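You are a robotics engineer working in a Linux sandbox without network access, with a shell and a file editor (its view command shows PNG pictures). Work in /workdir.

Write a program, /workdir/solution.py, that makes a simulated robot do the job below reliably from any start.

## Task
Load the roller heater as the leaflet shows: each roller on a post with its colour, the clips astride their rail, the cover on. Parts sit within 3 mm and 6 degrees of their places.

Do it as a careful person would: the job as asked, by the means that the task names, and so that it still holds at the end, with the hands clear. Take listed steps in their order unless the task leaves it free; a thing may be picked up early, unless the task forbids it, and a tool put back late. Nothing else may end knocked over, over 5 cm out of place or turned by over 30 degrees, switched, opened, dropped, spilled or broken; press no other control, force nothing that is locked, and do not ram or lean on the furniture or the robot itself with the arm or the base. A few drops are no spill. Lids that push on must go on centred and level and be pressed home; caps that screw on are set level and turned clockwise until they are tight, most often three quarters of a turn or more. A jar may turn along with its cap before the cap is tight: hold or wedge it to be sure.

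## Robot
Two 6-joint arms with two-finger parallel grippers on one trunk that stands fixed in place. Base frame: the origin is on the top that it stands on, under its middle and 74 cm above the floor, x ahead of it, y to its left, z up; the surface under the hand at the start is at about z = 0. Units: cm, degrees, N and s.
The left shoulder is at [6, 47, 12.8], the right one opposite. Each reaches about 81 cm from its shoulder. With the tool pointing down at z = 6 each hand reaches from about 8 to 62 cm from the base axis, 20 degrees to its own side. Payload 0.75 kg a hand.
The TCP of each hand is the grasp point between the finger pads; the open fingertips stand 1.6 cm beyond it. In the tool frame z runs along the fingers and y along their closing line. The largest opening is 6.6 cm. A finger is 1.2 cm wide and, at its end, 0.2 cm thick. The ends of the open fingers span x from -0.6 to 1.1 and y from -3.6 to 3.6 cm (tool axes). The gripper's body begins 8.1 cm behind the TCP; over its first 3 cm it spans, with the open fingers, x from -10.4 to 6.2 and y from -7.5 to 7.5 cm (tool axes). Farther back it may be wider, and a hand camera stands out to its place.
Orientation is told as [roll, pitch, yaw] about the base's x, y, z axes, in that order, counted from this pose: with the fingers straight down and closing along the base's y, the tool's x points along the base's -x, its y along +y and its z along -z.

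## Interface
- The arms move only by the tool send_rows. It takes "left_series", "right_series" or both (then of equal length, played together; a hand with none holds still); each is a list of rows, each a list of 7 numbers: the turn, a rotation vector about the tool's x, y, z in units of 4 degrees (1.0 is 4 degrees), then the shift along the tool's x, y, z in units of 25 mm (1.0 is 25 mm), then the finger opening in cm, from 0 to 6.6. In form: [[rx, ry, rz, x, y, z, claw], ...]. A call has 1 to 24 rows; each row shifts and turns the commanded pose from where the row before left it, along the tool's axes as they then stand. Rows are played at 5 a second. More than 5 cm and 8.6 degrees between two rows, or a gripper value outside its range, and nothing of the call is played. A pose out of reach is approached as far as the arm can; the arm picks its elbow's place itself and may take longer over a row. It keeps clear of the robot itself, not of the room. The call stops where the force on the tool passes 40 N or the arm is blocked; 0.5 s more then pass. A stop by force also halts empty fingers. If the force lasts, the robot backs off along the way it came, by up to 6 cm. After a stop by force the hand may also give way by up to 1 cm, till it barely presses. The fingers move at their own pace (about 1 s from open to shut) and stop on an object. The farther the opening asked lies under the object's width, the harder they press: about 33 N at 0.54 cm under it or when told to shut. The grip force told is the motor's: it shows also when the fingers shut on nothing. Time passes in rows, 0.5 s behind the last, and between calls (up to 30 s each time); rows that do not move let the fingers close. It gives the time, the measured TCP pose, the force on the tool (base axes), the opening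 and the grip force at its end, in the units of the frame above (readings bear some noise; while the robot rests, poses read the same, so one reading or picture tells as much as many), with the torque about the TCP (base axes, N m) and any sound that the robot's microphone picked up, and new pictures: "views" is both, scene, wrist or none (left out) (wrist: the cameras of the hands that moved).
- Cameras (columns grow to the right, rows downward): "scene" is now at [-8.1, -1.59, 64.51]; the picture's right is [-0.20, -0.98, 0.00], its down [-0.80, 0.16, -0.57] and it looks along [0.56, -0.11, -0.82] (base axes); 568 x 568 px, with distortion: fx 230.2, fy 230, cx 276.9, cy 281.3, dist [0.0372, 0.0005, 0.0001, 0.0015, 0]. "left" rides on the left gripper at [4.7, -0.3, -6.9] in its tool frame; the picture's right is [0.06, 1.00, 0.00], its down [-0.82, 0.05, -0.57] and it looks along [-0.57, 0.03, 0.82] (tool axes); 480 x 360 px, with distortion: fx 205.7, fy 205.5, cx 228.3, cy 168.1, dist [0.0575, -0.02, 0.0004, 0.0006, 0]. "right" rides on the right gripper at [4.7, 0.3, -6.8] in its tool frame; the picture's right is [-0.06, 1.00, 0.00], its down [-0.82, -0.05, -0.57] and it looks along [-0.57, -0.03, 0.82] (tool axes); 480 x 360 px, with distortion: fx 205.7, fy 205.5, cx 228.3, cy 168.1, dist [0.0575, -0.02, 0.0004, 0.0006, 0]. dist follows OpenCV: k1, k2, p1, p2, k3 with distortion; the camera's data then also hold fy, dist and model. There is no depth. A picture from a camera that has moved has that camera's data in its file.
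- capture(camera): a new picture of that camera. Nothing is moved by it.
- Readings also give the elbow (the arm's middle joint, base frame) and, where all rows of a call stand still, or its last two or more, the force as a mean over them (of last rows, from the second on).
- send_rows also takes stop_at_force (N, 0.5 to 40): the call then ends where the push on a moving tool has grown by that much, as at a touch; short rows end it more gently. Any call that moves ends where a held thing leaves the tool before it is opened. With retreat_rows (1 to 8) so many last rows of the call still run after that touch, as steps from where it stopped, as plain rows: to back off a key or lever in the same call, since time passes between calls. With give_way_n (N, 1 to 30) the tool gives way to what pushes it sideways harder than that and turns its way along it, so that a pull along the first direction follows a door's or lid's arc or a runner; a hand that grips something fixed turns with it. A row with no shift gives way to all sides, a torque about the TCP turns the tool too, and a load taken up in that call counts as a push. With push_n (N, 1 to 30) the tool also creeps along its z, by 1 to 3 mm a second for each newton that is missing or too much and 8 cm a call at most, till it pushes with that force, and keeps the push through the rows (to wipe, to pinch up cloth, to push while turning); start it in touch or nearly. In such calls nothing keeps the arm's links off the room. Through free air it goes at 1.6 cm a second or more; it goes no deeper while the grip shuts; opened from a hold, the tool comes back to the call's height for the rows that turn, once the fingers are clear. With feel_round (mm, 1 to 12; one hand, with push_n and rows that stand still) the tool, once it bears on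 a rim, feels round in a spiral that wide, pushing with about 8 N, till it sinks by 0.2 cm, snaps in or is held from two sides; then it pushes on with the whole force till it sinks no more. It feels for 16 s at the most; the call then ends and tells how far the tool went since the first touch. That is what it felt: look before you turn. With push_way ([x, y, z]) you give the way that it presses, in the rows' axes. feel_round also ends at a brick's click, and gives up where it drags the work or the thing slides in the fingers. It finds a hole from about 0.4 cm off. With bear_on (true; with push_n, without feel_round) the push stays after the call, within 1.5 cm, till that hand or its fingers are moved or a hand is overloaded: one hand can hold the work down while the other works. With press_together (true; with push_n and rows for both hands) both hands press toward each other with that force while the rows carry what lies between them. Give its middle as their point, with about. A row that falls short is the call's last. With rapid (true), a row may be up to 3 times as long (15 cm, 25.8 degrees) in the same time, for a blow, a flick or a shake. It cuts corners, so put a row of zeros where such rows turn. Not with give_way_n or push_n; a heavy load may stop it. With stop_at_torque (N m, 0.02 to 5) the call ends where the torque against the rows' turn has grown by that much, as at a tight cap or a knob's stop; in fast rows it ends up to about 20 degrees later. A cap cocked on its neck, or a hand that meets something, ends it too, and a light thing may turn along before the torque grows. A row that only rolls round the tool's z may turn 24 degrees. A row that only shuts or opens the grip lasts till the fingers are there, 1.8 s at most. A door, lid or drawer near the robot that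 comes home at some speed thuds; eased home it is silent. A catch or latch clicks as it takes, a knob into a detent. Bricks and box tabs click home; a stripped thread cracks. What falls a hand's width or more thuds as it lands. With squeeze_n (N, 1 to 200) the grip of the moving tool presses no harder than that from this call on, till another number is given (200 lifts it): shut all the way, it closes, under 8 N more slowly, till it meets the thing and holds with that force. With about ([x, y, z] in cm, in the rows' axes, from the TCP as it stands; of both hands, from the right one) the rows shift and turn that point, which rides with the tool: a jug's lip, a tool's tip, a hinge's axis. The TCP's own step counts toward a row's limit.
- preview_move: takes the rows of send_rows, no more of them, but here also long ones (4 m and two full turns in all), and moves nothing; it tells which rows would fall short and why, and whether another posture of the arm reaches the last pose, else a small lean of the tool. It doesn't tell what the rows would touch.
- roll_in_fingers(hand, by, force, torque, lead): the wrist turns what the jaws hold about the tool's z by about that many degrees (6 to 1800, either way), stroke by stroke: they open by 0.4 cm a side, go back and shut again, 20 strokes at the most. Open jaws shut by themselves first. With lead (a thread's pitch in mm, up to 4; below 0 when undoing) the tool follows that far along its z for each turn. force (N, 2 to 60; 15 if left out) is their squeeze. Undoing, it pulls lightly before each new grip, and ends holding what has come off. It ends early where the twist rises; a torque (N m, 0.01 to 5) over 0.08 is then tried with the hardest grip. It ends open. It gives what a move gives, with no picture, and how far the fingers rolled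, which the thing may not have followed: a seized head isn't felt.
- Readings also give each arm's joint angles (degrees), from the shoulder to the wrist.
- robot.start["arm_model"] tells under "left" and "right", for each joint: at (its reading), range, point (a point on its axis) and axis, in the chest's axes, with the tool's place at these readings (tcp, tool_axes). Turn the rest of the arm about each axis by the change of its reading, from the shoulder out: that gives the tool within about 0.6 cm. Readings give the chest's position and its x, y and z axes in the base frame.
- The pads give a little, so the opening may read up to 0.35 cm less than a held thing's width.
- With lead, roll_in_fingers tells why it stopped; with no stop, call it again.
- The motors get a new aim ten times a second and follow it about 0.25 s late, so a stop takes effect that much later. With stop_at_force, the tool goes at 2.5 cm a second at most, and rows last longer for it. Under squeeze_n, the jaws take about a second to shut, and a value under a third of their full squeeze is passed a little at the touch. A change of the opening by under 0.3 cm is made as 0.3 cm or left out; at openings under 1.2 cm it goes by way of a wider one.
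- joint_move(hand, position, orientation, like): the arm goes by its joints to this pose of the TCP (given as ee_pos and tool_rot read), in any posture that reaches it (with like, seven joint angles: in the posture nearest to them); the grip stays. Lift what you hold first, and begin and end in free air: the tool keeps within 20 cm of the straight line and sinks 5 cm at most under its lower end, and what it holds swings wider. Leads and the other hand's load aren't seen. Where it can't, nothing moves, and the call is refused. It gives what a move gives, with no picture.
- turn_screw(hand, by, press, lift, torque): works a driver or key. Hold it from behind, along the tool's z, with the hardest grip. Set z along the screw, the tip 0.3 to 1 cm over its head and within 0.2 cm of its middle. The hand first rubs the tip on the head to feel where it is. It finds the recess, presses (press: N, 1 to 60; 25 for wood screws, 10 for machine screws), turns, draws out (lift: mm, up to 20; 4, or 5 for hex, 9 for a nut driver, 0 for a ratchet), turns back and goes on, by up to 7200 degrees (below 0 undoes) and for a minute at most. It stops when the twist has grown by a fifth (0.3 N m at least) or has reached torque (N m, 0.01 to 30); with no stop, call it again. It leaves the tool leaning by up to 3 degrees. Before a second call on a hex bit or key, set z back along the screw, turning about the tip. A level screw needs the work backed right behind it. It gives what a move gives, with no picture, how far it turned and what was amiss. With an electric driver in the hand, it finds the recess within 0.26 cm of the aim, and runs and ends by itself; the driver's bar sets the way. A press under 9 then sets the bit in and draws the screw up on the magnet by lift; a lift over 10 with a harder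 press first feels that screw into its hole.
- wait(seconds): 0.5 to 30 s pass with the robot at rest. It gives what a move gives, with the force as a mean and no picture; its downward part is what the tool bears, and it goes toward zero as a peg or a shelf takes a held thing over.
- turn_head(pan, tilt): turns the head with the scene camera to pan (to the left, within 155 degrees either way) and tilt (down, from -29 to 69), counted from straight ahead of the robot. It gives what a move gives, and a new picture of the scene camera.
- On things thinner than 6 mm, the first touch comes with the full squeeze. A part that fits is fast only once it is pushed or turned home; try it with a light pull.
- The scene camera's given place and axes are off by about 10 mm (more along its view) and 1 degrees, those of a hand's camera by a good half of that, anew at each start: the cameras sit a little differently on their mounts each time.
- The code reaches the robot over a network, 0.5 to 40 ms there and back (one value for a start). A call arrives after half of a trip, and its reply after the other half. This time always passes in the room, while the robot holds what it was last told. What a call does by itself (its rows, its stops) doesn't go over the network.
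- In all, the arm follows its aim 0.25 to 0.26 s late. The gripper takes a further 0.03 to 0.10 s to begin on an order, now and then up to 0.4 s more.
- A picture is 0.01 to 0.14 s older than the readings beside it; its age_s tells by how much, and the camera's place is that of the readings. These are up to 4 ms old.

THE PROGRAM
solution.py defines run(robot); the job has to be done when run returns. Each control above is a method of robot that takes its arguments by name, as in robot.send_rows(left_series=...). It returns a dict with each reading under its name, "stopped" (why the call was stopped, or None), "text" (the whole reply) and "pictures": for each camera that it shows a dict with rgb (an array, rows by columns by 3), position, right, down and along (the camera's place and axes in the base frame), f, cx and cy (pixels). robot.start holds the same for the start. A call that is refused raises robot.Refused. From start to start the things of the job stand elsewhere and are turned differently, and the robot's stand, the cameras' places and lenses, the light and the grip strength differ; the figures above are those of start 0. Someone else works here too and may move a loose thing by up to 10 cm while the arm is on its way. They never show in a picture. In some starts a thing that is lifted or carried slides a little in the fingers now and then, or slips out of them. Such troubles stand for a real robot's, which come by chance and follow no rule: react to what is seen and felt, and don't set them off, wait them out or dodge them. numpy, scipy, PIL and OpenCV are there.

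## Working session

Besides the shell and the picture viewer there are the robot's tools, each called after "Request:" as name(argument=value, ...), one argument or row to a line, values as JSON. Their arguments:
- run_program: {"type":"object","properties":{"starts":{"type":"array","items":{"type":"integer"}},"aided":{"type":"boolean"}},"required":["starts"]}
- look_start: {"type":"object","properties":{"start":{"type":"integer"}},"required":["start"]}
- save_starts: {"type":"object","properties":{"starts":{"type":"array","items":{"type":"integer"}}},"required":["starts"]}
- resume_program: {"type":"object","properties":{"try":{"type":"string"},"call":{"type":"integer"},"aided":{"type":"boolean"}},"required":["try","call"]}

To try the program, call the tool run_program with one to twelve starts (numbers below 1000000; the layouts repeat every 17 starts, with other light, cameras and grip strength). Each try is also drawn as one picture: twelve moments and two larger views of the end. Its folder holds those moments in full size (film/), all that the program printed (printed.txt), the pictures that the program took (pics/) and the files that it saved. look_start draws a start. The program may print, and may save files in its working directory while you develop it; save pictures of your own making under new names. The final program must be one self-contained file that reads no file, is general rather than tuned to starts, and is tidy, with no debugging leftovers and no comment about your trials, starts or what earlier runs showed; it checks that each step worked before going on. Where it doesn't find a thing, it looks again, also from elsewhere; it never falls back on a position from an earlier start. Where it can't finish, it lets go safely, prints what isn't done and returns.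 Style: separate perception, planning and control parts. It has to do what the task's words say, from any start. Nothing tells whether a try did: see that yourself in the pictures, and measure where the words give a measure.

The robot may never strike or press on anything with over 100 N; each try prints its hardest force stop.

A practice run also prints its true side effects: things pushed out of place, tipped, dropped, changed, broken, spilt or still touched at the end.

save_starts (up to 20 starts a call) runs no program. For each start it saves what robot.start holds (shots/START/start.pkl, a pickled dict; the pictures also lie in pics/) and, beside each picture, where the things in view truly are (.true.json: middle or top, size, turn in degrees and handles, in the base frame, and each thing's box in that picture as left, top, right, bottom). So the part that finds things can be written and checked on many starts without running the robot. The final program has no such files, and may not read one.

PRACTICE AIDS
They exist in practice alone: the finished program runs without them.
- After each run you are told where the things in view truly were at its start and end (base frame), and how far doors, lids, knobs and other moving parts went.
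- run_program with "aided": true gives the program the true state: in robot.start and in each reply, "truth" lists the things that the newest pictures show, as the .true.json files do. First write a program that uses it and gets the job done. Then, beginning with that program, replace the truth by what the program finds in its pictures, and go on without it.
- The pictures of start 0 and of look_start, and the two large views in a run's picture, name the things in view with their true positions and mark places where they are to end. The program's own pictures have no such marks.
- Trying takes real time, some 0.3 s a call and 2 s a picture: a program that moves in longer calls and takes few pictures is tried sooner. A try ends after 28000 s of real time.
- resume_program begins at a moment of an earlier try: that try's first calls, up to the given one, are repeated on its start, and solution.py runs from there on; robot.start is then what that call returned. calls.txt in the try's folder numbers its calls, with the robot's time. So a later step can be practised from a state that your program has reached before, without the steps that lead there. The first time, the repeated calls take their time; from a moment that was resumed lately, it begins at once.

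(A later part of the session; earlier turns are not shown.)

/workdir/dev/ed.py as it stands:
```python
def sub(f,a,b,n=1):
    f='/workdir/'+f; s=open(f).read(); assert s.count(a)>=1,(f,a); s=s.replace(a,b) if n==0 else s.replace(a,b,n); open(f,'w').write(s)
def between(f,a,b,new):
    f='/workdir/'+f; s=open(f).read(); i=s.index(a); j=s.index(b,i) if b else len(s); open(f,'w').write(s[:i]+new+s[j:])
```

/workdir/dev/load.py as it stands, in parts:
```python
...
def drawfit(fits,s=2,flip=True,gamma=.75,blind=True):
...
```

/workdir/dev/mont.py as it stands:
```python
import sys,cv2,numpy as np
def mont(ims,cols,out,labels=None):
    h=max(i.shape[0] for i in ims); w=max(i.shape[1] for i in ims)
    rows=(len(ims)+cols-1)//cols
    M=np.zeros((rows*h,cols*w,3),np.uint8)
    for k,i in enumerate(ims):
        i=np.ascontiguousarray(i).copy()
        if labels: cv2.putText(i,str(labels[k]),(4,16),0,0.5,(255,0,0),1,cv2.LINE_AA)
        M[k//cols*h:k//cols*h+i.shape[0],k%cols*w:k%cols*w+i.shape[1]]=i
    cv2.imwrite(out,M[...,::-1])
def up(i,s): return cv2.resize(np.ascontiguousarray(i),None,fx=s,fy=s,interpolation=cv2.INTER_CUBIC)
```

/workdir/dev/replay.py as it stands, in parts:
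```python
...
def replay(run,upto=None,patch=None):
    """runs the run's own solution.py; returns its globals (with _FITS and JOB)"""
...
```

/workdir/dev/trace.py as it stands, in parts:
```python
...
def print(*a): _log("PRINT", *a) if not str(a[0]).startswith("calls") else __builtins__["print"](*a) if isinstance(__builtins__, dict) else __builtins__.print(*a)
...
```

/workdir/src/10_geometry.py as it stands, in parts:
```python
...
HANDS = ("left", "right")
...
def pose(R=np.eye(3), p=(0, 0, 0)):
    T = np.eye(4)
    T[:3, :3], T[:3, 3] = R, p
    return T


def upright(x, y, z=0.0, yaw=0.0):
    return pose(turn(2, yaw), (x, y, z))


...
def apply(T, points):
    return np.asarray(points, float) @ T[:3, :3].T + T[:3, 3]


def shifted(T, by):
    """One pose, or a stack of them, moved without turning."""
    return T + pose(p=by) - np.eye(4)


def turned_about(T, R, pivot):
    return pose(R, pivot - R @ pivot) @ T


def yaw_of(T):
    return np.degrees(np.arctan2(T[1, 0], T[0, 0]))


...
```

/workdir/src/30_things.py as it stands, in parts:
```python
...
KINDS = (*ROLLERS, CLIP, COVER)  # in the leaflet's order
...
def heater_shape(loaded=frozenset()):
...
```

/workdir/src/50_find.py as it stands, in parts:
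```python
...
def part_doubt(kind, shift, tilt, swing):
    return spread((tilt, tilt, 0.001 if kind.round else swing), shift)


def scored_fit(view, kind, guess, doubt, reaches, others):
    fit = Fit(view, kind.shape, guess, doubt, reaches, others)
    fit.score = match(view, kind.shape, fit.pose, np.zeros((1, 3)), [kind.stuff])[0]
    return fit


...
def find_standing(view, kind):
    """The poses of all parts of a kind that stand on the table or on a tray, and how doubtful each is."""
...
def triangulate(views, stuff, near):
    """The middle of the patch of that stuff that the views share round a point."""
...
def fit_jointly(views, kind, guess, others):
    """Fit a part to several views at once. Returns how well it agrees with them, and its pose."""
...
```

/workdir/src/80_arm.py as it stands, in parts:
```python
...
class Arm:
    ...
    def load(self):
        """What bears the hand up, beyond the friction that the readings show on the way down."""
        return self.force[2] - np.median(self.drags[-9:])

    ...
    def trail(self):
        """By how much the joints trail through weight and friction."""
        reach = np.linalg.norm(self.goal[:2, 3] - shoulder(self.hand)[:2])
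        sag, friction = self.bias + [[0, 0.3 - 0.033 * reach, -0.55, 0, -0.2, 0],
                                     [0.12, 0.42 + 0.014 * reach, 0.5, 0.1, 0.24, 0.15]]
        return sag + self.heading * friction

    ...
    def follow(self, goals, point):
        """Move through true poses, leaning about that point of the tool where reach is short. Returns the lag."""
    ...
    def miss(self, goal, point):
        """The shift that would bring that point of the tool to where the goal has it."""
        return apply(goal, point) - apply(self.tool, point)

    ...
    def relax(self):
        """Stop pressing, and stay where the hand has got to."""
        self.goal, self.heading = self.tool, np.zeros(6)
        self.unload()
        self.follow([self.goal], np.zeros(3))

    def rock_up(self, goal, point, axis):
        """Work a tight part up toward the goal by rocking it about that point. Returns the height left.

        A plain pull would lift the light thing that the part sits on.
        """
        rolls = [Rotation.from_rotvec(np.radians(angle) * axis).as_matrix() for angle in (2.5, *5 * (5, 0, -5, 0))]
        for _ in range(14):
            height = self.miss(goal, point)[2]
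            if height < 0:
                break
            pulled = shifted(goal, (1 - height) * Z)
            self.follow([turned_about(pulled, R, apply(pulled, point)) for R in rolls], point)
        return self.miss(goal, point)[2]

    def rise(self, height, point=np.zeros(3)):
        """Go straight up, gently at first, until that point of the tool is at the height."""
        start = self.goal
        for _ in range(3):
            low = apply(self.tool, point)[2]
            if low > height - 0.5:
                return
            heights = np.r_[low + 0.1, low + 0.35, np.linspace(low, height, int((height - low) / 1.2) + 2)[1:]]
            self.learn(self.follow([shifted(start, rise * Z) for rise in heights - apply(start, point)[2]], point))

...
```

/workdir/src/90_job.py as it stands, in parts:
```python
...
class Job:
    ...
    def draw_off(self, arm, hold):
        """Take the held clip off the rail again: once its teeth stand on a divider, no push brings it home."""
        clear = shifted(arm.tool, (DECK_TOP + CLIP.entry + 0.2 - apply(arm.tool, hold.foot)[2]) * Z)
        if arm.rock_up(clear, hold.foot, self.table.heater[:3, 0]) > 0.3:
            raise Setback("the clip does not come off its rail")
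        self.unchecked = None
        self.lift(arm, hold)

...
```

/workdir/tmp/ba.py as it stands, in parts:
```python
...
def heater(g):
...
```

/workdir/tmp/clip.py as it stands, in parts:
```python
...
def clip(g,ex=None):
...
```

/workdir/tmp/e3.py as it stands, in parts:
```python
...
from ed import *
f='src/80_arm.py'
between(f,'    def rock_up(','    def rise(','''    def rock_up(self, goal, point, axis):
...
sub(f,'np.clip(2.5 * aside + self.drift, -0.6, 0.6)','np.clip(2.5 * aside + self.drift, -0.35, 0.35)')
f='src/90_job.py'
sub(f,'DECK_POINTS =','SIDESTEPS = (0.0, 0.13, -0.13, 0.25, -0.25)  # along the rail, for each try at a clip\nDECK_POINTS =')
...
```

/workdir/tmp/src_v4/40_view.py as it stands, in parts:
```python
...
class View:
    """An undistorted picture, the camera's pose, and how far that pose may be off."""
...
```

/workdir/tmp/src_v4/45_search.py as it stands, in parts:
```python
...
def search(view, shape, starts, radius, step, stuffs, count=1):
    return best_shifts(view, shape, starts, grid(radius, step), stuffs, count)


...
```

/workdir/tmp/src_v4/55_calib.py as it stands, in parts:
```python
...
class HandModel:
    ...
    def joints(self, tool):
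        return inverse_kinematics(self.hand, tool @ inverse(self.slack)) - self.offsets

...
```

```bash
cd /workdir && cat > tmp/l2.py <<'E'
import sys; sys.path.insert(0,'dev')
from load import *
for run in sys.argv[1:]:
    D=pickle.load(open(f'tmp/lag_{run}.pkl','rb'))
    for hand in HANDS:
        S=[d for d in D if d['hand']==hand and d['mode'] in('travel','lower','rise') and not d['stops'] and d['F'][2]<11]
        if not S: continue
        q=np.array([d['q'] for d in S]); lag=np.array([d['cmd']-d['q'] for d in S]); mv=np.array([d['q']-d['q0'] for d in S]); s=run[-2:]+hand[0]
        for lo,hi in ((0,36),(36,45),(45,60),(60,80),(80,160)):
            s+=' |'
            for sg in (1,-1):
                k=(q[:,2]>lo)&(q[:,2]<=hi)&(sg*mv[:,2]>.3)
                s+=' %+.1f(%.1f,%d)'%(np.median(lag[k,2]),lag[k,2].std(),k.sum()) if k.any() else ' -'
        print(s)
D=pickle.load(open(f'tmp/lag_018_start42.pkl','rb'))
n=0
for d in D:
    if d['q'][2]<42 and d['mode'] in('travel','lower') and n<40: n+=1; print(d['k'],d['hand'][0],d['mode'],d['q'][1:3].round(1),'mv',(d['q']-d['q0'])[1:3].round(1),'lag',(d['cmd']-d['q']).round(1),d['F'].round())
E
python3 tmp/l2.py 018_start39 018_start42 018_start44 018_start47 018_start48
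```

```text
39l | -0.2(0.1,3) -2.6(0.6,3) | -0.2(0.2,4) -2.5(0.8,7) | -0.3(0.5,18) -1.7(0.7,10) | +0.1(0.3,8) -1.4(0.3,5) | +0.1(0.3,98) -1.0(0.3,21)
39r | - -1.1(1.2,6) | +0.5(0.8,8) -1.6(0.4,8) | -0.3(0.7,25) -0.6(0.0,1) | +0.1(0.0,4) -1.2(0.5,3) | +0.1(0.3,49) -0.6(0.4,10)
42l | - -3.0(1.2,2) | -0.7(1.0,13) -2.1(1.0,12) | -0.4(0.6,27) -1.9(0.4,11) | - -1.4(0.3,6) | -0.0(0.3,94) -1.1(0.3,24)
42r | - -1.8(0.8,5) | -0.3(0.4,6) -2.2(0.5,10) | -0.5(0.4,23) -1.2(0.5,7) | -0.2(0.5,11) -1.3(0.2,3) | +0.0(0.3,54) -0.8(0.3,13)
44l | - -1.1(0.0,1) | -0.0(0.3,5) -2.2(1.3,4) | +0.1(0.4,22) -1.3(0.4,11) | -0.5(0.4,10) -1.2(0.4,7) | +0.0(0.3,94) -1.0(0.2,17)
44r | - - | -0.3(0.0,1) -1.7(0.0,1) | - -1.1(0.0,1) | - -1.4(0.0,1) | +0.2(0.2,6) -0.9(0.0,1)
47l | - -0.6(0.0,1) | -0.6(1.3,3) -1.9(1.2,7) | -0.5(0.5,18) -2.1(0.6,11) | -0.5(0.3,13) -1.7(0.2,8) | -0.1(0.3,99) -1.2(0.4,18)
47r | - - | - -1.6(0.6,5) | -0.1(0.5,8) -1.5(0.0,2) | - -1.3(0.4,4) | +0.2(0.3,24) -0.6(0.3,7)
48l | +0.8(0.0,1) -0.1(0.3,3) | +0.4(0.5,12) -1.1(0.8,7) | +0.0(0.4,18) -1.3(0.4,10) | -0.2(0.2,9) -1.1(0.3,4) | +0.2(0.2,90) -0.8(0.2,19)
48r | - -1.5(0.0,1) | +0.4(0.0,1) -1.9(1.1,5) | -0.3(0.3,16) -1.2(0.3,4) | -0.2(0.2,10) -1.1(0.2,2) | +0.2(0.3,23) -0.8(0.2,5)
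8 l travel [40.5 40. ] mv [  7.  -16.6] lag [ 0.1 -0.  -2.2 -0.1  0.7  0.2] [-8. 23. -9.]
19 r travel [35.6 41.7] mv [ 27.2 -37.6] lag [-0.2  0.4 -2.9  0.8  1.2 -0.1] [-17. -10.  -7.]
72 l travel [37.9 41.4] mv [ 24.3 -38.9] lag [-0.1 -1.2  0.2  0.3 -0.9  0.3] [ -6.  23. -10.]
173 l travel [38.9 40.1] mv [ 66.4 -83.4] lag [-0.3 -0.2 -2.   0.5  0.4 -0.5] [-11.  21.  -9.]
246 l travel [39.6 41.6] mv [ 52.3 -72.4] lag [ 0.   0.6 -3.2 -0.3  1.1  0.3] [-9. 22. -7.]
280 l travel [44.6 32.7] mv [ 29.2 -47.2] lag [-0.1  0.9 -4.3 -0.2  1.5 -0.1] [-12.  24.  -9.]
282 l lower [43.4 37.6] mv [-1.4  5.3] lag [ 0.3 -2.3 -1.7 -0.4  0.4  0.2] [ 12. -27.   6.]
283 l lower [42.9 39.8] mv [-0.5  2.2] lag [ 0.1 -2.1 -1.7 -0.2  0.2  0.1] [ 12. -24.   6.]
285 l lower [42.8 41.6] mv [0.  1.6] lag [-0.1  0.5 -2.4 -0.   0.5  0.2] [ 4. -6.  6.]
314 r travel [43.9 38.2] mv [  9.1 -14.9] lag [-0.1 -0.6 -1.3 -0.4  0.  -0.2] [ -8. -21.  -5.]
360 l travel [40.9 39.2] mv [ 73.7 -90.4] lag [-0.2  0.9 -3.9 -0.3  1.2 -0.1] [-12.  21.  -8.]
395 l travel [44.6 32.4] mv [ 35.3 -56.4] lag [-0.2 -0.2 -1.8 -0.1 -0.1  0.2] [-14.  23.  -8.]
397 l lower [42.8 38.5] mv [-1.8  6. ] lag [ 0.1 -2.9 -0.4 -0.2 -0.6  0. ] [ 15. -25.   7.]
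398 l lower [42.3 41. ] mv [-0.4  2.5] lag [-0.  -2.8 -0.7  0.  -0.5 -0.3] [ 15. -26.   5.]
433 r travel [41.5 37.5] mv [ 75.2 -93. ] lag [ 0.1  0.  -2.3  0.2  0.6 -0.6] [-13. -16.  -7.]
513 r travel [41.1 38.9] mv [ 66.1 -86.7] lag [-0.1  0.1 -2.1 -0.   0.5  0.1] [-13. -16.  -7.]
515 r lower [42.6 41.6] mv [1.1 3.3] lag [ 0.  -0.5 -0.4 -0.1 -0.3 -0.2] [2. 1. 4.]
526 r travel [43.9 33.5] mv [ 76.8 -80.2] lag [ 0.2 -0.2 -1.8  0.3  0.5 -0.2] [-14. -16.  -6.]
540 r travel [42.5 36.1] mv [ 75.5 -77.8] lag [ 0.2  0.3 -2.5  0.2  0.6  0. ] [-13. -16.  -6.]
582 l travel [42.9 36.6] mv [ 44.1 -66.4] lag [ 0.  -0.2 -1.8 -0.1  0.2  0.1] [-15.  20.  -8.]
623 r travel [41.4 40.3] mv [ 47.6 -70.3] lag [ 0.1  0.  -2.3  0.6  0.5 -0. ] [-15. -17.  -6.]
659 r travel [32.4 41.7] mv [ 26.1 -39.3] lag [ 0.3 -0.5 -1.6 -0.2  0.4  0.5] [-10. -19. -13.]
```

```bash
cd /workdir && cat > tmp/e4.py <<'E'
import sys; sys.path.insert(0,'dev')
from ed import *
f='src/80_arm.py'
between(f,'        for _ in range(14):\n            height = self.miss','    def rise(','''        pull = 0.9
        for _ in range(16):
            height = self.miss(goal, point)[2]
            if height < 0:
                break
            pulled = shifted(goal, (pull - height) * Z)
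            self.follow([turned_about(pulled, R, apply(pulled, point)) for R in rolls], point)
            left = self.miss(goal, point)[2]
            self.strain += self.GAIN * (self.model.joints(shifted(goal, -left * Z)) - self.q)
            pull = np.clip(pull + 0.2 - (height - left), 0.6, 1.8)
        self.relax()
        return self.miss(goal, point)[2]

''')
sub(f,'[0, 0.3 - 0.033 * reach, -0.55, 0, -0.2, 0]','[0, 0.25 - 0.035 * reach, -0.6, 0, -0.25, 0]')
sub('src/90_job.py','CLIP.entry + 0.2 - apply','CLIP.entry + 0.6 - apply')
sub('src/90_job.py','self.table.heater[:3, 0]) > 0.3:','self.table.heater[:3, 0]) > 0.5:')
E
python3 tmp/e4.py; dev/t.sh 018_start46 112 150 | grep -v " go " | cut -c1-150; dev/t.sh 018_start47 456 474 | cut -c1-150
```

```text
 116 find large purple roller 105/108 s0.94 at [46.09 20.49 .48] yaw 0 tilt .1 d [.0 .1 0][-.10 .03 .18]
 121 fingers .0 -> 3.48
 122 STOPPED stopped in row 8 (left hand): the held thing left the tool; the commanded pose is now the measured one
 122 SETBACK the left arm stopped short: stopped in row 8 (left hand): the held thing left the tool; the commanded pose is now the measured one
 122 PRINT the left arm stopped short: stopped in row 8 (left hand): the held thing left the tool; the commanded pose is now the measured one
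 122 RECOVER
 123 fingers .0 -> .0
 124 fingers .7 -> .6
 125 SURVEY
 125 EXAMINE
 133 fallen large purple roller 4 near [46.0 20.3 1.8] None
 133 standing large purple roller [45.6 20.5]0.01 [39.1 11.0]0.01
 133 standing small green roller [39.2 20.1]0.02 [33.1 8.3]0.02 [51.7 14.1]0.04
 133 standing medium pink roller [31.1 20.5]0.01 [35.3 27.5]0.02
 133 PLAN ('left', 'large purple roller', '[39.1 11.0 3.9]', 'grasp', 3, 'pitch 24', 'slot', 2, '[-.2 3.5 5.0]', 'tilt 0', 'cost 4.6')
 133 PICK
 135 find large purple roller 107/114 s0.93 at [39.27 11.06 .37] yaw 0 tilt .1 d [-.1 0 .0][.16 .02 -.13]
 142 find large purple roller 105/108 s0.95 at [39.30 11.17 .51] yaw 0 tilt .1 d [.0 .1 0][.04 .11 .14]
 146 fingers .0 -> 3.58
 147 PLAN ('left', 'large purple roller', 'held', 'grasp', 0, 'pitch 24', 'slot', 2, '[-.2 3.5 5.0]', 'tilt 0', 'cost 3.9')
 147 SEAT
 149 held large purple roller 88/93 s0.95 at [31.63 -11.28 14.71] yaw -55.9 tilt 2.5 d [-.1 .5 .0][.08 -.01 .10]
 149 fit heater 175/213 s0.00 at [30.86 -14.48 .05] yaw -16.0 tilt .1 d [-.1 -.1 -.1][.00 .06 .05]
 456 go r [26.96 10.49 14.97] miss [-.7 -.2 0] [.14 .00 -.47] b-.3 st F [-3 -12 -6] w 2.35
 456 CHECK_SEATED
 457 fit heater 46/47 s0.00 at [33.17 .63 .04] yaw 146.9 tilt .1 d [-.1 .0 0][-.02 -.02 .04]
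 457 fit clip 78/100 s0.67 at [26.85 10.02 5.02] yaw -32.6 tilt .5 d [.2 .4 .5][-.02 -.07 -.02]
 457 SITS 10 [.2 .4 .5][-.02 -.07 -.02]
 457 PLAN ('right', 'clip', '[23.4 -43.0 2.4]', 'grasp', 2, 'pitch 16', 'slot', 11, '[10.4 -1.5 5.0]', 'tilt 0', 'cost 2.8')
 457 PICK
 458 STOPPED stopped in row 23 (right hand): the arm was blocked (upper arm on something outside); the commanded pose is now the measured one
 458 SETBACK the right arm stopped short: stopped in row 23 (right hand): the arm was blocked (upper arm on something outside); the commanded pose is 
 458 PRINT the right arm stopped short: stopped in row 23 (right hand): the arm was blocked (upper arm on something outside); the commanded pose is no
 458 RECOVER
 458 PLAN ('right', 'clip', '[26.4 -33.8 2.8]', 'grasp', 2, 'pitch 16', 'slot', 11, '[10.4 -1.5 5.0]', 'tilt 0', 'cost 3.1')
 458 PICK
 459 STOPPED stopped in row 3 (right hand): the arm was blocked (upper arm on something outside); the commanded pose is now the measured one
 459 SETBACK the right arm stopped short: stopped in row 3 (right hand): the arm was blocked (upper arm on something outside); the commanded pose is n
 459 PRINT the right arm stopped short: stopped in row 3 (right hand): the arm was blocked (upper arm on something outside); the commanded pose is now
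 459 RECOVER
 459 PLAN ('right', 'clip', '[23.4 -43.0 2.4]', 'grasp', 2, 'pitch 16', 'slot', 11, '[10.4 -1.5 5.0]', 'tilt 0', 'cost 3.2')
 459 PICK
 461 go r [25.99 -45.44 15.98] miss [-.1 .7 .3] [-.29 .10 -.20] b0.0 st F [-8 2 -5] w 3.46
 462 find clip 90/141 s0.76 at [23.25 -42.73 .41] yaw 45.1 tilt .1 d [.0 .1 .1][.11 .28 -.09]
 463 go r [23.45 -42.97 15.93] miss [0 .5 .3] [-.19 .24 -.24] b0.0 st F [11 -1 4] w 3.46
 464 go r [23.48 -42.71 11.27] miss [-.3 .9 .2] [-.22 -.02 -.23] b0.0 st F [0 -1 5] w 3.46
 465 go r [23.25 -42.71 8.96] miss [0 -.1 -.1] [.01 -.02 -.01] b0.4 st F [-0 -2 6] w 3.46
 466 go r [23.30 -42.73 7.91] miss [.1 -.2 .1] [-.05 .00 -.01] b0.4 st F [0 -1 7] w 3.46
 467 go r [23.25 -42.71 7.18] miss [-.1 .0 .1] [.01 -.02 .03] b0.2 st F [1 1 7] w 3.46
 468 go r [23.30 -42.71 6.51] miss [0 .2 -.1] [-.04 -.02 .03] b0.2 st F [1 -2 7] w 3.46
 469 find clip NONE
 469 standing clip [23.5 -42.8]0.00 [23.5 -42.8]0.00
 469 SETBACK a clip is not where it was
 469 PRINT a clip is not where it was
 469 RECOVER
 470 go r [23.36 -42.55 14.67] miss [-.3 .8 .3] [-.34 .07 -.17] b0.1 st F [2 1 -8] w 3.46
 470 PLAN ('right', 'clip', '[23.5 -42.8 2.4]', 'grasp', 2, 'pitch 16', 'slot', 11, '[10.4 -1.5 5.0]', 'tilt 0', 'cost 2.5')
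 470 PICK
 471 go r [21.36 -45.29 16.08] miss [-.1 1.3 .1] [-.18 .14 -.29] b0.0 st F [7 1 6] w 3.46
 472 find clip 111/144 s0.67 at [23.30 -43.01 .42] yaw -45.2 tilt .2 d [0 .2 -.1][-.02 -.27 -.08]
 473 go r [23.55 -43.23 15.98] miss [-.1 .9 .5] [-.24 .22 -.28] b0.0 st F [-8 -4 -5] w 3.46
 474 go r [23.72 -43.10 11.56] miss [-.1 .8 -.2] [-.42 .09 -.49] b0.2 st F [-1 -1 7] w 3.46
```

```bash
cd /workdir && cat > tmp/f1.py <<'E'
import sys; sys.path.insert(0,'dev')
import replay, pickle, numpy as np
run,k,name=sys.argv[1],int(sys.argv[2]),sys.argv[3]
S={}
def patch(G):
    def before(*a,**kw):
        if len(G['_CALLS'])==k and 'a' not in S: S['a']=a
    G['_wrap'](G,name,before=before)
G=replay.replay(run,k,patch)
def plain(x):
    if isinstance(x,G['View']): return ('View',{k:v for k,v in vars(x).items() if k!='maps'})
    if isinstance(x,G['Kind']): return ('Kind',G['KINDS'].index(x))
    if isinstance(x,G['Shape']): return ('Shape',G['JOB'].table.loaded)
    if isinstance(x,(list,tuple)): return [plain(y) for y in x]
    return x
pickle.dump(plain(S['a']),open(f'tmp/args_{run}_{k}.pkl','wb'))
E
cat >> dev/load.py <<'E'
def args(run,k):
    def back(x):
        if isinstance(x,tuple):
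            if x[0]=='View': v=View.__new__(View); v.__dict__.update(x[1]); v.maps={}; return v
            return KINDS[x[1]] if x[0]=='Kind' else heater_shape(x[1])
        return [back(y) for y in x] if isinstance(x,list) else x
    return back(pickle.load(open(f'/workdir/tmp/args_{run}_{k}.pkl','rb')))
E
mv tmp/f1.py dev/grab.py; (python3 dev/grab.py 018_start46 133 find_fallen & python3 dev/grab.py 018_start47 469 find_part; wait)
cat > tmp/f2.py <<'E'
import sys; sys.path.insert(0,'dev')
from load import *
views,kind,near,others=args('018_start46',133)
m=triangulate(views,kind.stuff,near); print('middle',m)
ims=[drawfit(v,1) for v in views]
print(fit_jointly(views,kind,upright(45.6,20.5,.5),others))
v,kind,guess,radius,swing,others=args('018_start47',469)
print(guess[:3,3],yaw_of(guess))
rough=search(v,kind.shape,[guess],radius,.15,[kind.stuff],3); print(rough[0][0],rough[0][1][:3,3])
f=scored_fit(v,kind,rough[0][1],part_doubt(kind,.3,.3,6),(6,4,3,2.5),others); print(f.support,f.expected,f.score,f.pose[:3,3],yaw_of(f.pose))
print([(T[:3,3],yaw_of(T)) for T,d in find_standing(v,kind)])
ims.append(drawfit(f,1)); ims.append(0*ims[0])
cv2.imwrite('tmp/f2.png',np.vstack([np.hstack(ims[:3]),np.hstack(ims[3:])])[...,::-1])
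E
python3 tmp/f2.py
```

```text
middle [45.133 20.926  2.108]
(np.float64(0.9028696799097997), array([[ 1.   , -0.   ,  0.017, 45.457],
       [ 0.   ,  1.   , -0.005, 20.535],
       [-0.017,  0.005,  1.   ,  0.542],
       [ 0.   ,  0.   ,  0.   ,  1.   ]]))
[ 23.257 -42.729   0.405] 45.097995990986256
0.6161377657671756 [ 23.557 -42.729   0.405]
43 139 0.6038700402566733 [ 23.513 -42.753   0.457] 41.76520815700968
[(array([ 23.505, -42.83 ,   0.5  ]), np.float64(-45.08025812998211)), (array([ 23.505, -42.83 ,   0.5  ]), np.float64(-45.07883072561536))]
```

View /workdir/tmp/f2.png

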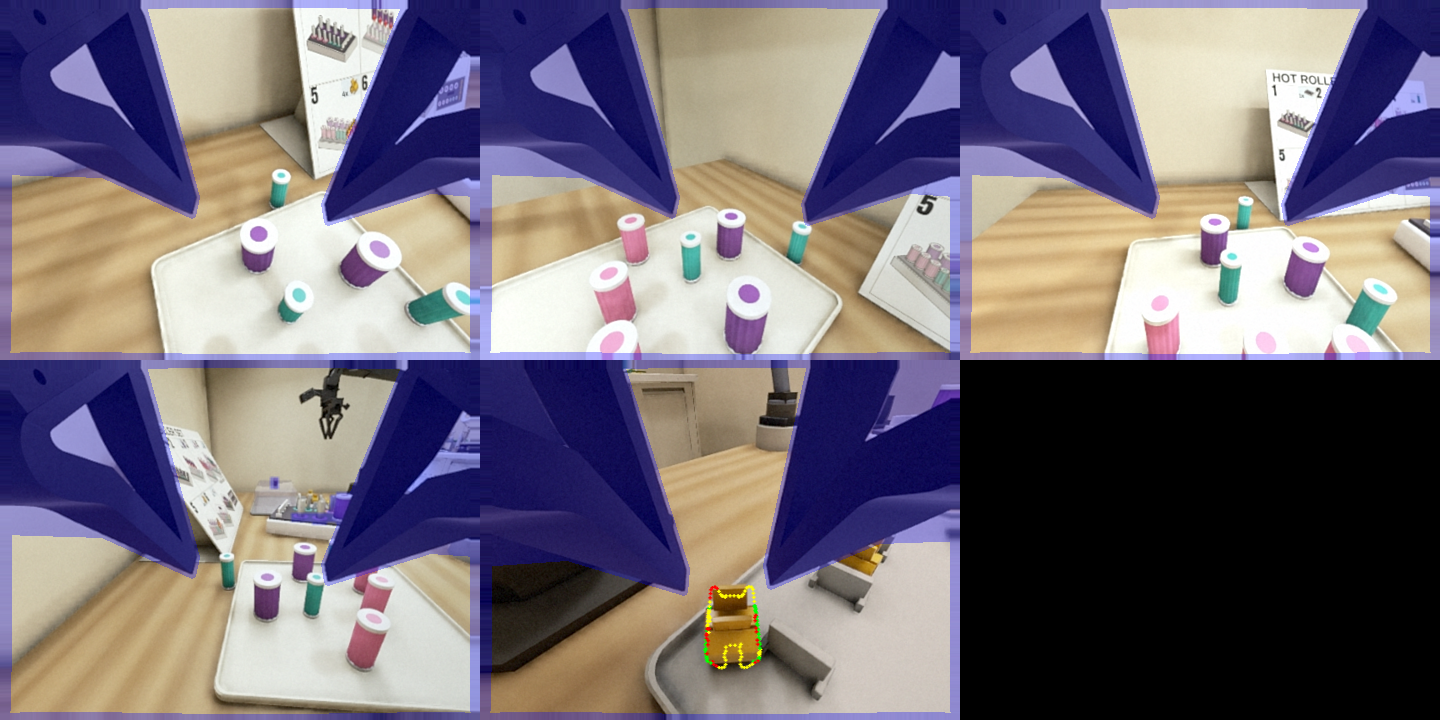

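```bash
cd /workdir && wc -l src/*.py && cat src/90_job.py
```

```text
  165 src/10_geometry.py
   99 src/20_shape.py
  202 src/30_things.py
  186 src/40_view.py
   52 src/45_search.py
  196 src/50_find.py
   71 src/55_calib.py
  131 src/60_table.py
  265 src/70_plan.py
  206 src/80_arm.py
  435 src/90_job.py
 2008 total
FINGERTIP = np.array([0.3, 0.0, 1.75])
SIDESTEPS = (0.0, 0.13, -0.13, 0.25, -0.25)  # along the rail, for each try at a clip
DECK_POINTS = np.array(list(itertools.product(np.arange(-13, 13.1, 0.5), np.arange(-7, 7.1, 0.5), [DECK_TOP])))


class Scout:
    """Moves the cameras about to find the heater and the parts, one hand over the table at a time."""

    def __init__(self, robot, table):
        self.robot, self.table, self.out = robot, table, set(HANDS)
        self.arms = {hand: Arm(robot, hand) for hand in HANDS}
        self.models = {hand: arm.model for hand, arm in self.arms.items()}
        self.calibrated, self.heater_lost = False, False

    def park(self, hand):
        arm = self.arms[hand]
        arm.rise(CARRY, FINGERTIP)
        arm.travel(tool_pose((24, 45 * SIDE[hand], 26)))
        self.out.discard(hand)

    def park_both(self):
        for hand in sorted(self.out):
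            self.park(hand)

    def take_turn(self, hand):
        for other in self.out - {hand}:
            self.park(other)
        self.out.add(hand)
        return self.arms[hand]

    def look(self, arm):
        view = arm.look()
        if self.calibrated:
            self.table.bare |= looks_like_wood(view, CELLS)
        return view

    def look_from(self, hand, tool):
        arm = self.take_turn(hand)
        arm.opening = FULLY_OPEN
        arm.travel(tool)
        return self.look(arm)

    # ---- The heater ----

    def locate_heater(self):
        """Find the heater with the head's camera, the hands out of the way."""
        self.park_both()
        for pan, tilt in ((0, 58), (-20, 52), (20, 52), (0, 45)):
            picture = self.robot.turn_head(pan=pan, tilt=tilt)["pictures"]["scene"]
            fit = find_heater(View(picture, read_camera_pose(picture), SCENE_DOUBT), self.table.loaded)
            if fit:
                self.table.heater = on_table(fit.pose)
                return
        raise Setback("the heater is not to be seen")

    def regain_heater(self):
        """Find the heater with the head's camera, then closely with that of an empty hand."""
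        self.locate_heater()
        table = self.table
        for hand in (hand for hand in HANDS if not table.hold or hand != table.hold.hand):
            for tool in heater_vantages(self.models[hand], table.heater, 3):
                fit = find_heater(self.look_from(hand, tool), table.loaded, table.heater, 5, 15)
                if fit:
                    table.heater, self.heater_lost = on_table(fit.pose), False
                    return
        raise Setback("the hands' cameras did not find the heater")

    def calibrate(self):
        """Learn where the cameras sit and how far the joints' readings are off, from views of the heater."""
        table, sightings = self.table, []
        self.locate_heater()
        for hand, arm in self.arms.items():
            arm.model.reset()
            arm.goal = arm.tool
            arm.settle()
            if not arm.model.fit_mount(self.robot.start["pictures"][hand], self.robot.start[hand + "_gripper_width"]):
                arm.model.fit_mount(arm.picture(), arm.width)
        for hand in HANDS:
            for tool in heater_vantages(self.models[hand], table.heater, 6):
                fit = find_heater(self.look_from(hand, tool), table.loaded, table.heater, 7, 15)
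                if fit:
                    sightings.append((hand, self.arms[hand].q, fit))
        if min(sum(hand == sighting[0] for sighting in sightings) for hand in HANDS) < 4:
            raise Setback("the hands' cameras did not find the heater")
        table.heater, misses = calibrate(self.models, sightings, table.heater)
        for arm in self.arms.values():
            arm.goal, arm.model.doubt = arm.tool, CAMERA_DOUBT
        if misses.max() > 5:
            raise Setback("the views of the heater disagree")
        self.calibrated = True

    def sight_heater(self, view, loaded):
        """Make sure that the heater still is where it was. Returns its pose as this view has it."""
        table, was = self.table, self.table.heater
        fit = fit_heater(view, loaded, was) or find_heater(view, loaded, was, 12, 35)
        if not fit:
            self.heater_lost = True
            raise Setback("the heater is not where it was")
        table.heater = on_table(fit.pose)
        if apart(table.heater, was) > 1.5:
            raise Setback("the heater has moved")
        return fit.pose

    # ---- The parts ----

    def note_standing(self, view):
        table = self.table
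        for kind in table.missing():
            for place, doubt in find_standing(view.without(kind.stuff, table.things()), kind):
                if not table.on_heater(place[:3, 3]):
                    table.note(Part(kind, place, doubt))

    def examine(self, kind, point):
        """Look from several sides for a part that lies any way up near a point. Returns the views."""
        views = [self.look_from(hand, tool) for hand, tool in stations_round(self.models, point)]
        things = self.table.things(self.table.loose)
        place = find_fallen([view.without(kind.stuff, things) for view in views], kind, point, things)
        if place is not None:
            self.table.note(Part(kind, place))
        for view in views:
            self.note_standing(view)
        return views

    def best_lead(self, views, examined):
        """The (kind, point) at which most views show a missing part's colour that nothing known explains."""
        table, leads = self.table, []
        for kind, view in itertools.product(table.missing(), views):
            view = view.without(kind.stuff, table.things(table.loose))
            leads += [(kind, point) for floor in (FOOT, AMONG_POSTS) for point in find_stains(view, kind, floor)
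                      if table.on_heater(point) == (floor == AMONG_POSTS)
                      and all(np.linalg.norm(point - other) > 2.5 for other in examined)]
        return max(leads, key=lambda lead: sum(np.linalg.norm(lead[1] - point) < 3 for _, point in leads), default=None)

    def survey(self):
        """Look over the table, first where a part was lost, until every part that is still needed is known."""
        table, examined = self.table, []
        lost, table.lost = table.lost, None
        views = self.examine(*lost) if lost else []
        for stations in ([], *survey_rounds(self.models)):
            for hand, tool in stations:
                if table.missing():
                    views.append(self.look_from(hand, tool))
                    self.note_standing(views[-1])
            for _ in range(3):
                lead = self.best_lead(views[-8:], examined)
                if lead:
                    examined.append(lead[1])
                    self.examine(*lead)

    def sight_part(self, arm, part, radius, swing):
        """Look at a loose part again and make sure that it still is where it was."""
        view, was = self.look(arm), part.place
        fit = find_part(view, part.kind, was, radius, swing, self.table.things())
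        if not fit:
            self.table.lose(part.kind, was)
            self.note_standing(view)
            raise Setback(f"a {part.kind.name} is not where it was")
        part.seen_at(right_way_up([view], part.kind, fit.pose, 0.6))
        if apart(part.place, was) > 1.0 or part.place[:3, 2] @ was[:3, 2] < 0.9:
            raise Setback(f"a {part.kind.name} has moved")

    def sight_hold(self, arm, hold):
        """Look at the part in the hand. Returns the view with that part masked, or None if it isn't recognised."""
        view, was, kind = self.look(arm), hold.grasp, hold.kind
        if arm.width < 0.4:
            raise Setback(f"the {kind.name} has slipped out of the hand")
        fit = find_held(view, kind, arm.tool, was, self.table.things())
        if not fit or abs(arm.width - was.width) > 0.4:
            hold.held_by(was._replace(makeshift=True))
            return None
        hold.held_by(was._replace(tool=inverse(fit.pose) @ arm.tool))
        if differ(hold.grasp.tool, was.tool, 0.8, 8):
            raise Setback(f"the {kind.name} has shifted in the hand")
        view.mask(apply(fit.pose, kind.shape.points[kind.shape.stuff != CLEAR]), convex=True)
        return view

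    def sight_seated(self, arm, move):
        """How the part sits in the frame of its seat, or None if it isn't to be seen there."""
        table, kind, view = self.table, move.part.kind, self.look(arm)
        fit = kind is not COVER and fit_heater(view, table.loaded | {move.slot}, table.heater)
        heater = fit.pose if fit else table.heater
        fit = find_seated(view, kind, heater @ move.place, [(heater_shape(table.loaded), heater)])
        if not fit and kind is not COVER:
            self.sight_heater(view, table.loaded)
        return inverse(heater @ move.place) @ fit.pose if fit else None


class Job:
    """Moves the parts one by one, and takes stock after every step.

    unchecked   the move whose part may be on its seat but has not been seen there yet
    felt        how high over its seat that part was felt to stop
    attempt     the tool pose that the present step is meant to reach
    faults      what is amiss with parts that could not be set right, by slot
    """

    def __init__(self, robot):
        self.robot, self.table = robot, Table()
        self.scout = Scout(robot, self.table)
        self.planner = Planner(self.scout.models, self.table)
        self.unchecked, self.felt, self.attempt = None, np.inf, None
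        self.repairs, self.faults = Counter(), {}

    # ---- Picking ----

    def grip(self, arm, kind, grasp, place):
        """Come down on a part and close the fingers on it."""
        if arm.lower(place @ grasp.tool, grasp.pinch, way_up=way_up(place @ grasp.tool)) > 0.6:
            raise Setback(f"the fingers did not get down to the {kind.name}")
        arm.set_fingers(0.0)
        if abs(arm.width - grasp.width) > 0.4:
            raise Setback(f"the fingers missed the {kind.name}")
        self.table.hold, self.table.lost = Hold(kind, arm.hand, grasp, place), None

    def lift(self, arm, hold):
        place = arm.tool @ hold.place
        arm.rise(aloft(hold.kind, place)[2, 3], hold.foot)

    def pick(self, arm, move):
        part, grasp, kind = move.part, move.grasp, move.part.kind
        tool = self.attempt = part.place @ move.pick_turn @ grasp.tool
        over = kind.span(part.place)[1] + 1.0 - apply(tool, FINGERTIP)[2]
        rise = max(CARRY + 1 - apply(tool, FINGERTIP)[2], over + 2)
        arm.opening = grasp.width + PICK_MARGIN
        if tilt_of(tool) > 150:
            arm.travel(roomy(arm.hand, shifted(tool, tool[:3, 2] * rise / tool[2, 2])), grasp.pinch)
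            self.scout.sight_part(arm, part, 2.0, 12)
        hover = shifted(part.place @ move.pick_turn @ grasp.tool, over * way_up(tool))
        arm.travel(shifted(hover, (rise - over) * Z), grasp.pinch)
        arm.lower(hover, grasp.pinch, within=0.4)
        self.scout.sight_part(arm, part, 1.2, 0)
        self.table.lose(kind, part.place)
        self.grip(arm, kind, grasp, part.place @ move.pick_turn)
        self.lift(arm, self.table.hold)

    # ---- Placing ----

    def let_go(self, arm, margin):
        self.table.hold = None
        arm.set_fingers(arm.width + margin)
        arm.rise(max(CARRY + 1, apply(arm.tool, FINGERTIP)[2] + 4.5), FINGERTIP)

    def put_down(self, arm, hold, place):
        """Put the held part down on the table."""
        self.attempt = place @ hold.grasp.tool
        arm.travel(aloft(hold.kind, place) @ hold.grasp.tool, hold.foot)
        self.scout.sight_hold(arm, hold)
        arm.lower(shifted(place, 0.6 * Z) @ hold.grasp.tool, hold.foot)
        arm.press(shifted(place, -0.6 * Z) @ hold.grasp.tool, hold.foot, 4)
        arm.relax()
        self.table.note(Part(hold.kind, arm.tool @ hold.place))
        self.let_go(arm, PICK_MARGIN)

    def aim(self, arm, hold, place):
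        """Look at the held part and at the heater. Returns the tool's pose with the part in that place."""
        view = self.scout.sight_hold(arm, hold)
        if not view:
            raise Setback(f"the {hold.kind.name} is not in the hand as it should be")
        if hold.kind is COVER:
            view.unveil(apply(self.table.heater, DECK_POINTS))
        return self.scout.sight_heater(view, self.table.loaded) @ place @ hold.grasp.tool

    def enter(self, arm, hold, place):
        """Bring the held part from above onto its post, rail or deck. Returns the tool's pose with the part home."""
        kind = hold.kind
        for _ in range(4):
            arm.lower(shifted(self.aim(arm, hold, place), (kind.entry + 1.1) * Z), hold.foot, within=0.4)
            home = self.aim(arm, hold, place)
            if np.linalg.norm(arm.miss(home, hold.foot)[:2]) < 0.3:
                for height in (0.6, 0.25):
                    arm.lower(shifted(home, (kind.entry + height) * Z), hold.foot, within=0.25)
                if self.press_to(arm, home, max(kind.entry - 0.9, 0.1), kind.resistance) < 0.35:
                    return home
                arm.relax()
            arm.rise(place[2, 3] + kind.entry + 3, hold.foot)
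        raise Setback(f"the {kind.name} does not go into its place")

    def press_to(self, arm, home, height, force):
        """Press the held part down to that height over its seat. Returns the height left."""
        hold = self.table.hold
        guide = dict(stride=0.2, free=self.table.heater[:3, 1]) if hold.kind is CLIP else {}
        return arm.press(shifted(home, height * Z), hold.foot, min(force, FIRM), **guide)

    def press_home(self, arm, home, extra):
        """Press the held part down until it takes that much more force than it took to slide, and let go."""
        self.press_to(arm, home, 0.35, FIRM)
        self.felt = self.press_to(arm, home, -0.8, max(arm.pushes) + extra) - 0.8
        arm.relax()
        self.let_go(arm, RELEASE_MARGIN)

    def seat(self, arm, hold, move):
        seat = self.table.heater @ move.place
        self.attempt = seat @ hold.grasp.tool
        arm.travel(aloft(hold.kind, seat) @ hold.grasp.tool, hold.foot)
        self.unchecked, self.felt = move, np.inf
        sidestep = SIDESTEPS[self.repairs[move.slot]] if hold.kind is CLIP else 0
        self.press_home(arm, self.enter(arm, hold, move.place @ upright(0, sidestep)), 6)

    def draw_off(self, arm, hold):
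        """Take the held clip off the rail again: once its teeth stand on a divider, no push brings it home."""
        clear = shifted(arm.tool, (DECK_TOP + CLIP.entry + 0.6 - apply(arm.tool, hold.foot)[2]) * Z)
        if arm.rock_up(clear, hold.foot, self.table.heater[:3, 0]) > 0.5:
            raise Setback("the clip does not come off its rail")
        self.unchecked = None
        self.lift(arm, hold)

    def check_seated(self, move):
        """See that the part that was put in last sits home, and set it right if it doesn't."""
        arm, table, kind = self.scout.take_turn(move.hand), self.table, move.part.kind
        seat = table.heater @ move.place
        if apart(arm.tool, seat @ move.grasp.tool) > 2 or arm.opening < move.grasp.width:
            arm.opening = move.grasp.width + RELEASE_MARGIN
            arm.travel(shifted(seat @ move.grasp.tool, 6.5 * Z), move.grasp.pinch)
        sits = self.scout.sight_seated(arm, move)
        if sits is None:
            self.unchecked = None
            table.lose(kind, seat)
            raise Setback(f"the {kind.name} is not on its seat")
        self.faults.pop(move.slot, None)
        high, lean = (0.55, 1.6 * kind.lean) if abs(self.felt) < 0.25 else (0.3, kind.lean)
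        if sits[2, 3] > high or tilt_of(sits) > lean:
            self.faults[move.slot] = f"is {sits[2, 3]:.1f} cm high and tilted by {tilt_of(sits):.0f} degrees"
        if move.slot not in self.faults or self.repairs[move.slot] + 1 == len(SIDESTEPS):
            table.loaded, self.unchecked = table.loaded | {move.slot}, None
            return
        self.repairs[move.slot] += 1
        if kind is COVER:
            table.loose, self.unchecked = [Part(kind, seat @ sits)], None
            return
        seat = table.heater @ move.place
        self.grip(arm, kind, move.grasp, shifted(seat, sits[:3, 3] @ seat[:3, :3].T))
        if kind is CLIP:
            self.draw_off(arm, table.hold)
        else:
            self.press_home(arm, seat @ move.grasp.tool, 12)

    # ---- The whole job ----

    def engaged(self, arm, hold):
        """Whether the held part is on its post or rail already."""
        if not self.unchecked:
            return False
        x, y, z = apply(inverse(self.table.heater @ self.unchecked.place) @ arm.tool, hold.foot)
        return np.hypot(x, y) < 1.0 and z < hold.kind.entry - 0.55

    def recover(self):
        """Find out whether a hand still holds its part, and bring the hands up to where they can move freely."""
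        for hand in sorted(self.scout.out):
            arm, hold = self.scout.arms[hand], self.table.hold
            if hold and hold.hand == hand:
                arm.set_fingers(0.0)
                if arm.width < 0.4:
                    self.table.lose(hold.kind, arm.tool @ hold.place, 15)
                elif not self.engaged(arm, hold):
                    self.unchecked = None
                    self.lift(arm, hold)
                    arm.settle()
                    continue
            if arm.opening == 0:
                self.let_go(arm, RELEASE_MARGIN)
            arm.rise(CARRY + 1, FINGERTIP)
            arm.settle()

    def move_a_part(self):
        """Pick up the next part, or place the one that is held."""
        table, move = self.table, self.planner.next_move()
        if not move and not table.hold:
            table.loose = []
            raise Setback("no hand can bring the next part to its place")
        arm = self.scout.take_turn(move.hand if move else table.hold.hand)
        if not table.hold:
            self.pick(arm, move)
        elif move and move.slot is not None:
            self.seat(arm, table.hold, move)
        else:
            self.put_down(arm, table.hold, move.place if move else table.hold.origin)

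    def advance(self):
        """Take the next step."""
        table, scout = self.table, self.scout
        if not scout.calibrated:
            scout.calibrate()
        elif scout.heater_lost:
            scout.regain_heater()
        elif self.unchecked:
            self.check_seated(self.unchecked)
        elif not table.hold and table.missing() and (table.lost or not table.candidates()):
            scout.survey()
            if not table.candidates():
                raise Setback("not found: " + ", ".join(kind.name for kind in table.missing()))
        else:
            self.move_a_part()

    def work(self):
        """Take steps until the heater is loaded or the steps lead nowhere."""
        setbacks, steps, shaken = Counter(), 0, False
        while self.table.open_slots() and steps < 50 and max(setbacks.values(), default=0) < 5:
            done, steps, self.attempt = len(self.table.loaded), steps + 1, None
            try:
                if shaken:
                    self.recover()
                    shaken = False
                self.advance()
            except (Setback, self.robot.Refused) as setback:
                print(setback)
                setbacks[str(setback)] += 1
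                self.table.mishaps += [] if self.attempt is None else [self.attempt]
                shaken = True
            if len(self.table.loaded) > done:
                setbacks, steps = Counter(), 0

    def wind_up(self):
        """Put down what is still held, take the hands clear, and tell what isn't done."""
        for _ in range(4):
            try:
                self.recover()
                hold = self.table.hold
                if hold:
                    self.put_down(self.scout.take_turn(hold.hand), hold, hold.origin)
                self.scout.park_both()
                break
            except (Setback, self.robot.Refused) as setback:
                print(setback)
        for kind, count in self.table.needed().items():
            print(f"not done: {count} x {kind.name} not in place")
        for slot, fault in self.faults.items():
            print(f"not done: a {SLOTS[slot][0].name} {fault}")


def run(robot):
    job = Job(robot)
    try:
        job.work()
    finally:
        job.wind_up()
```

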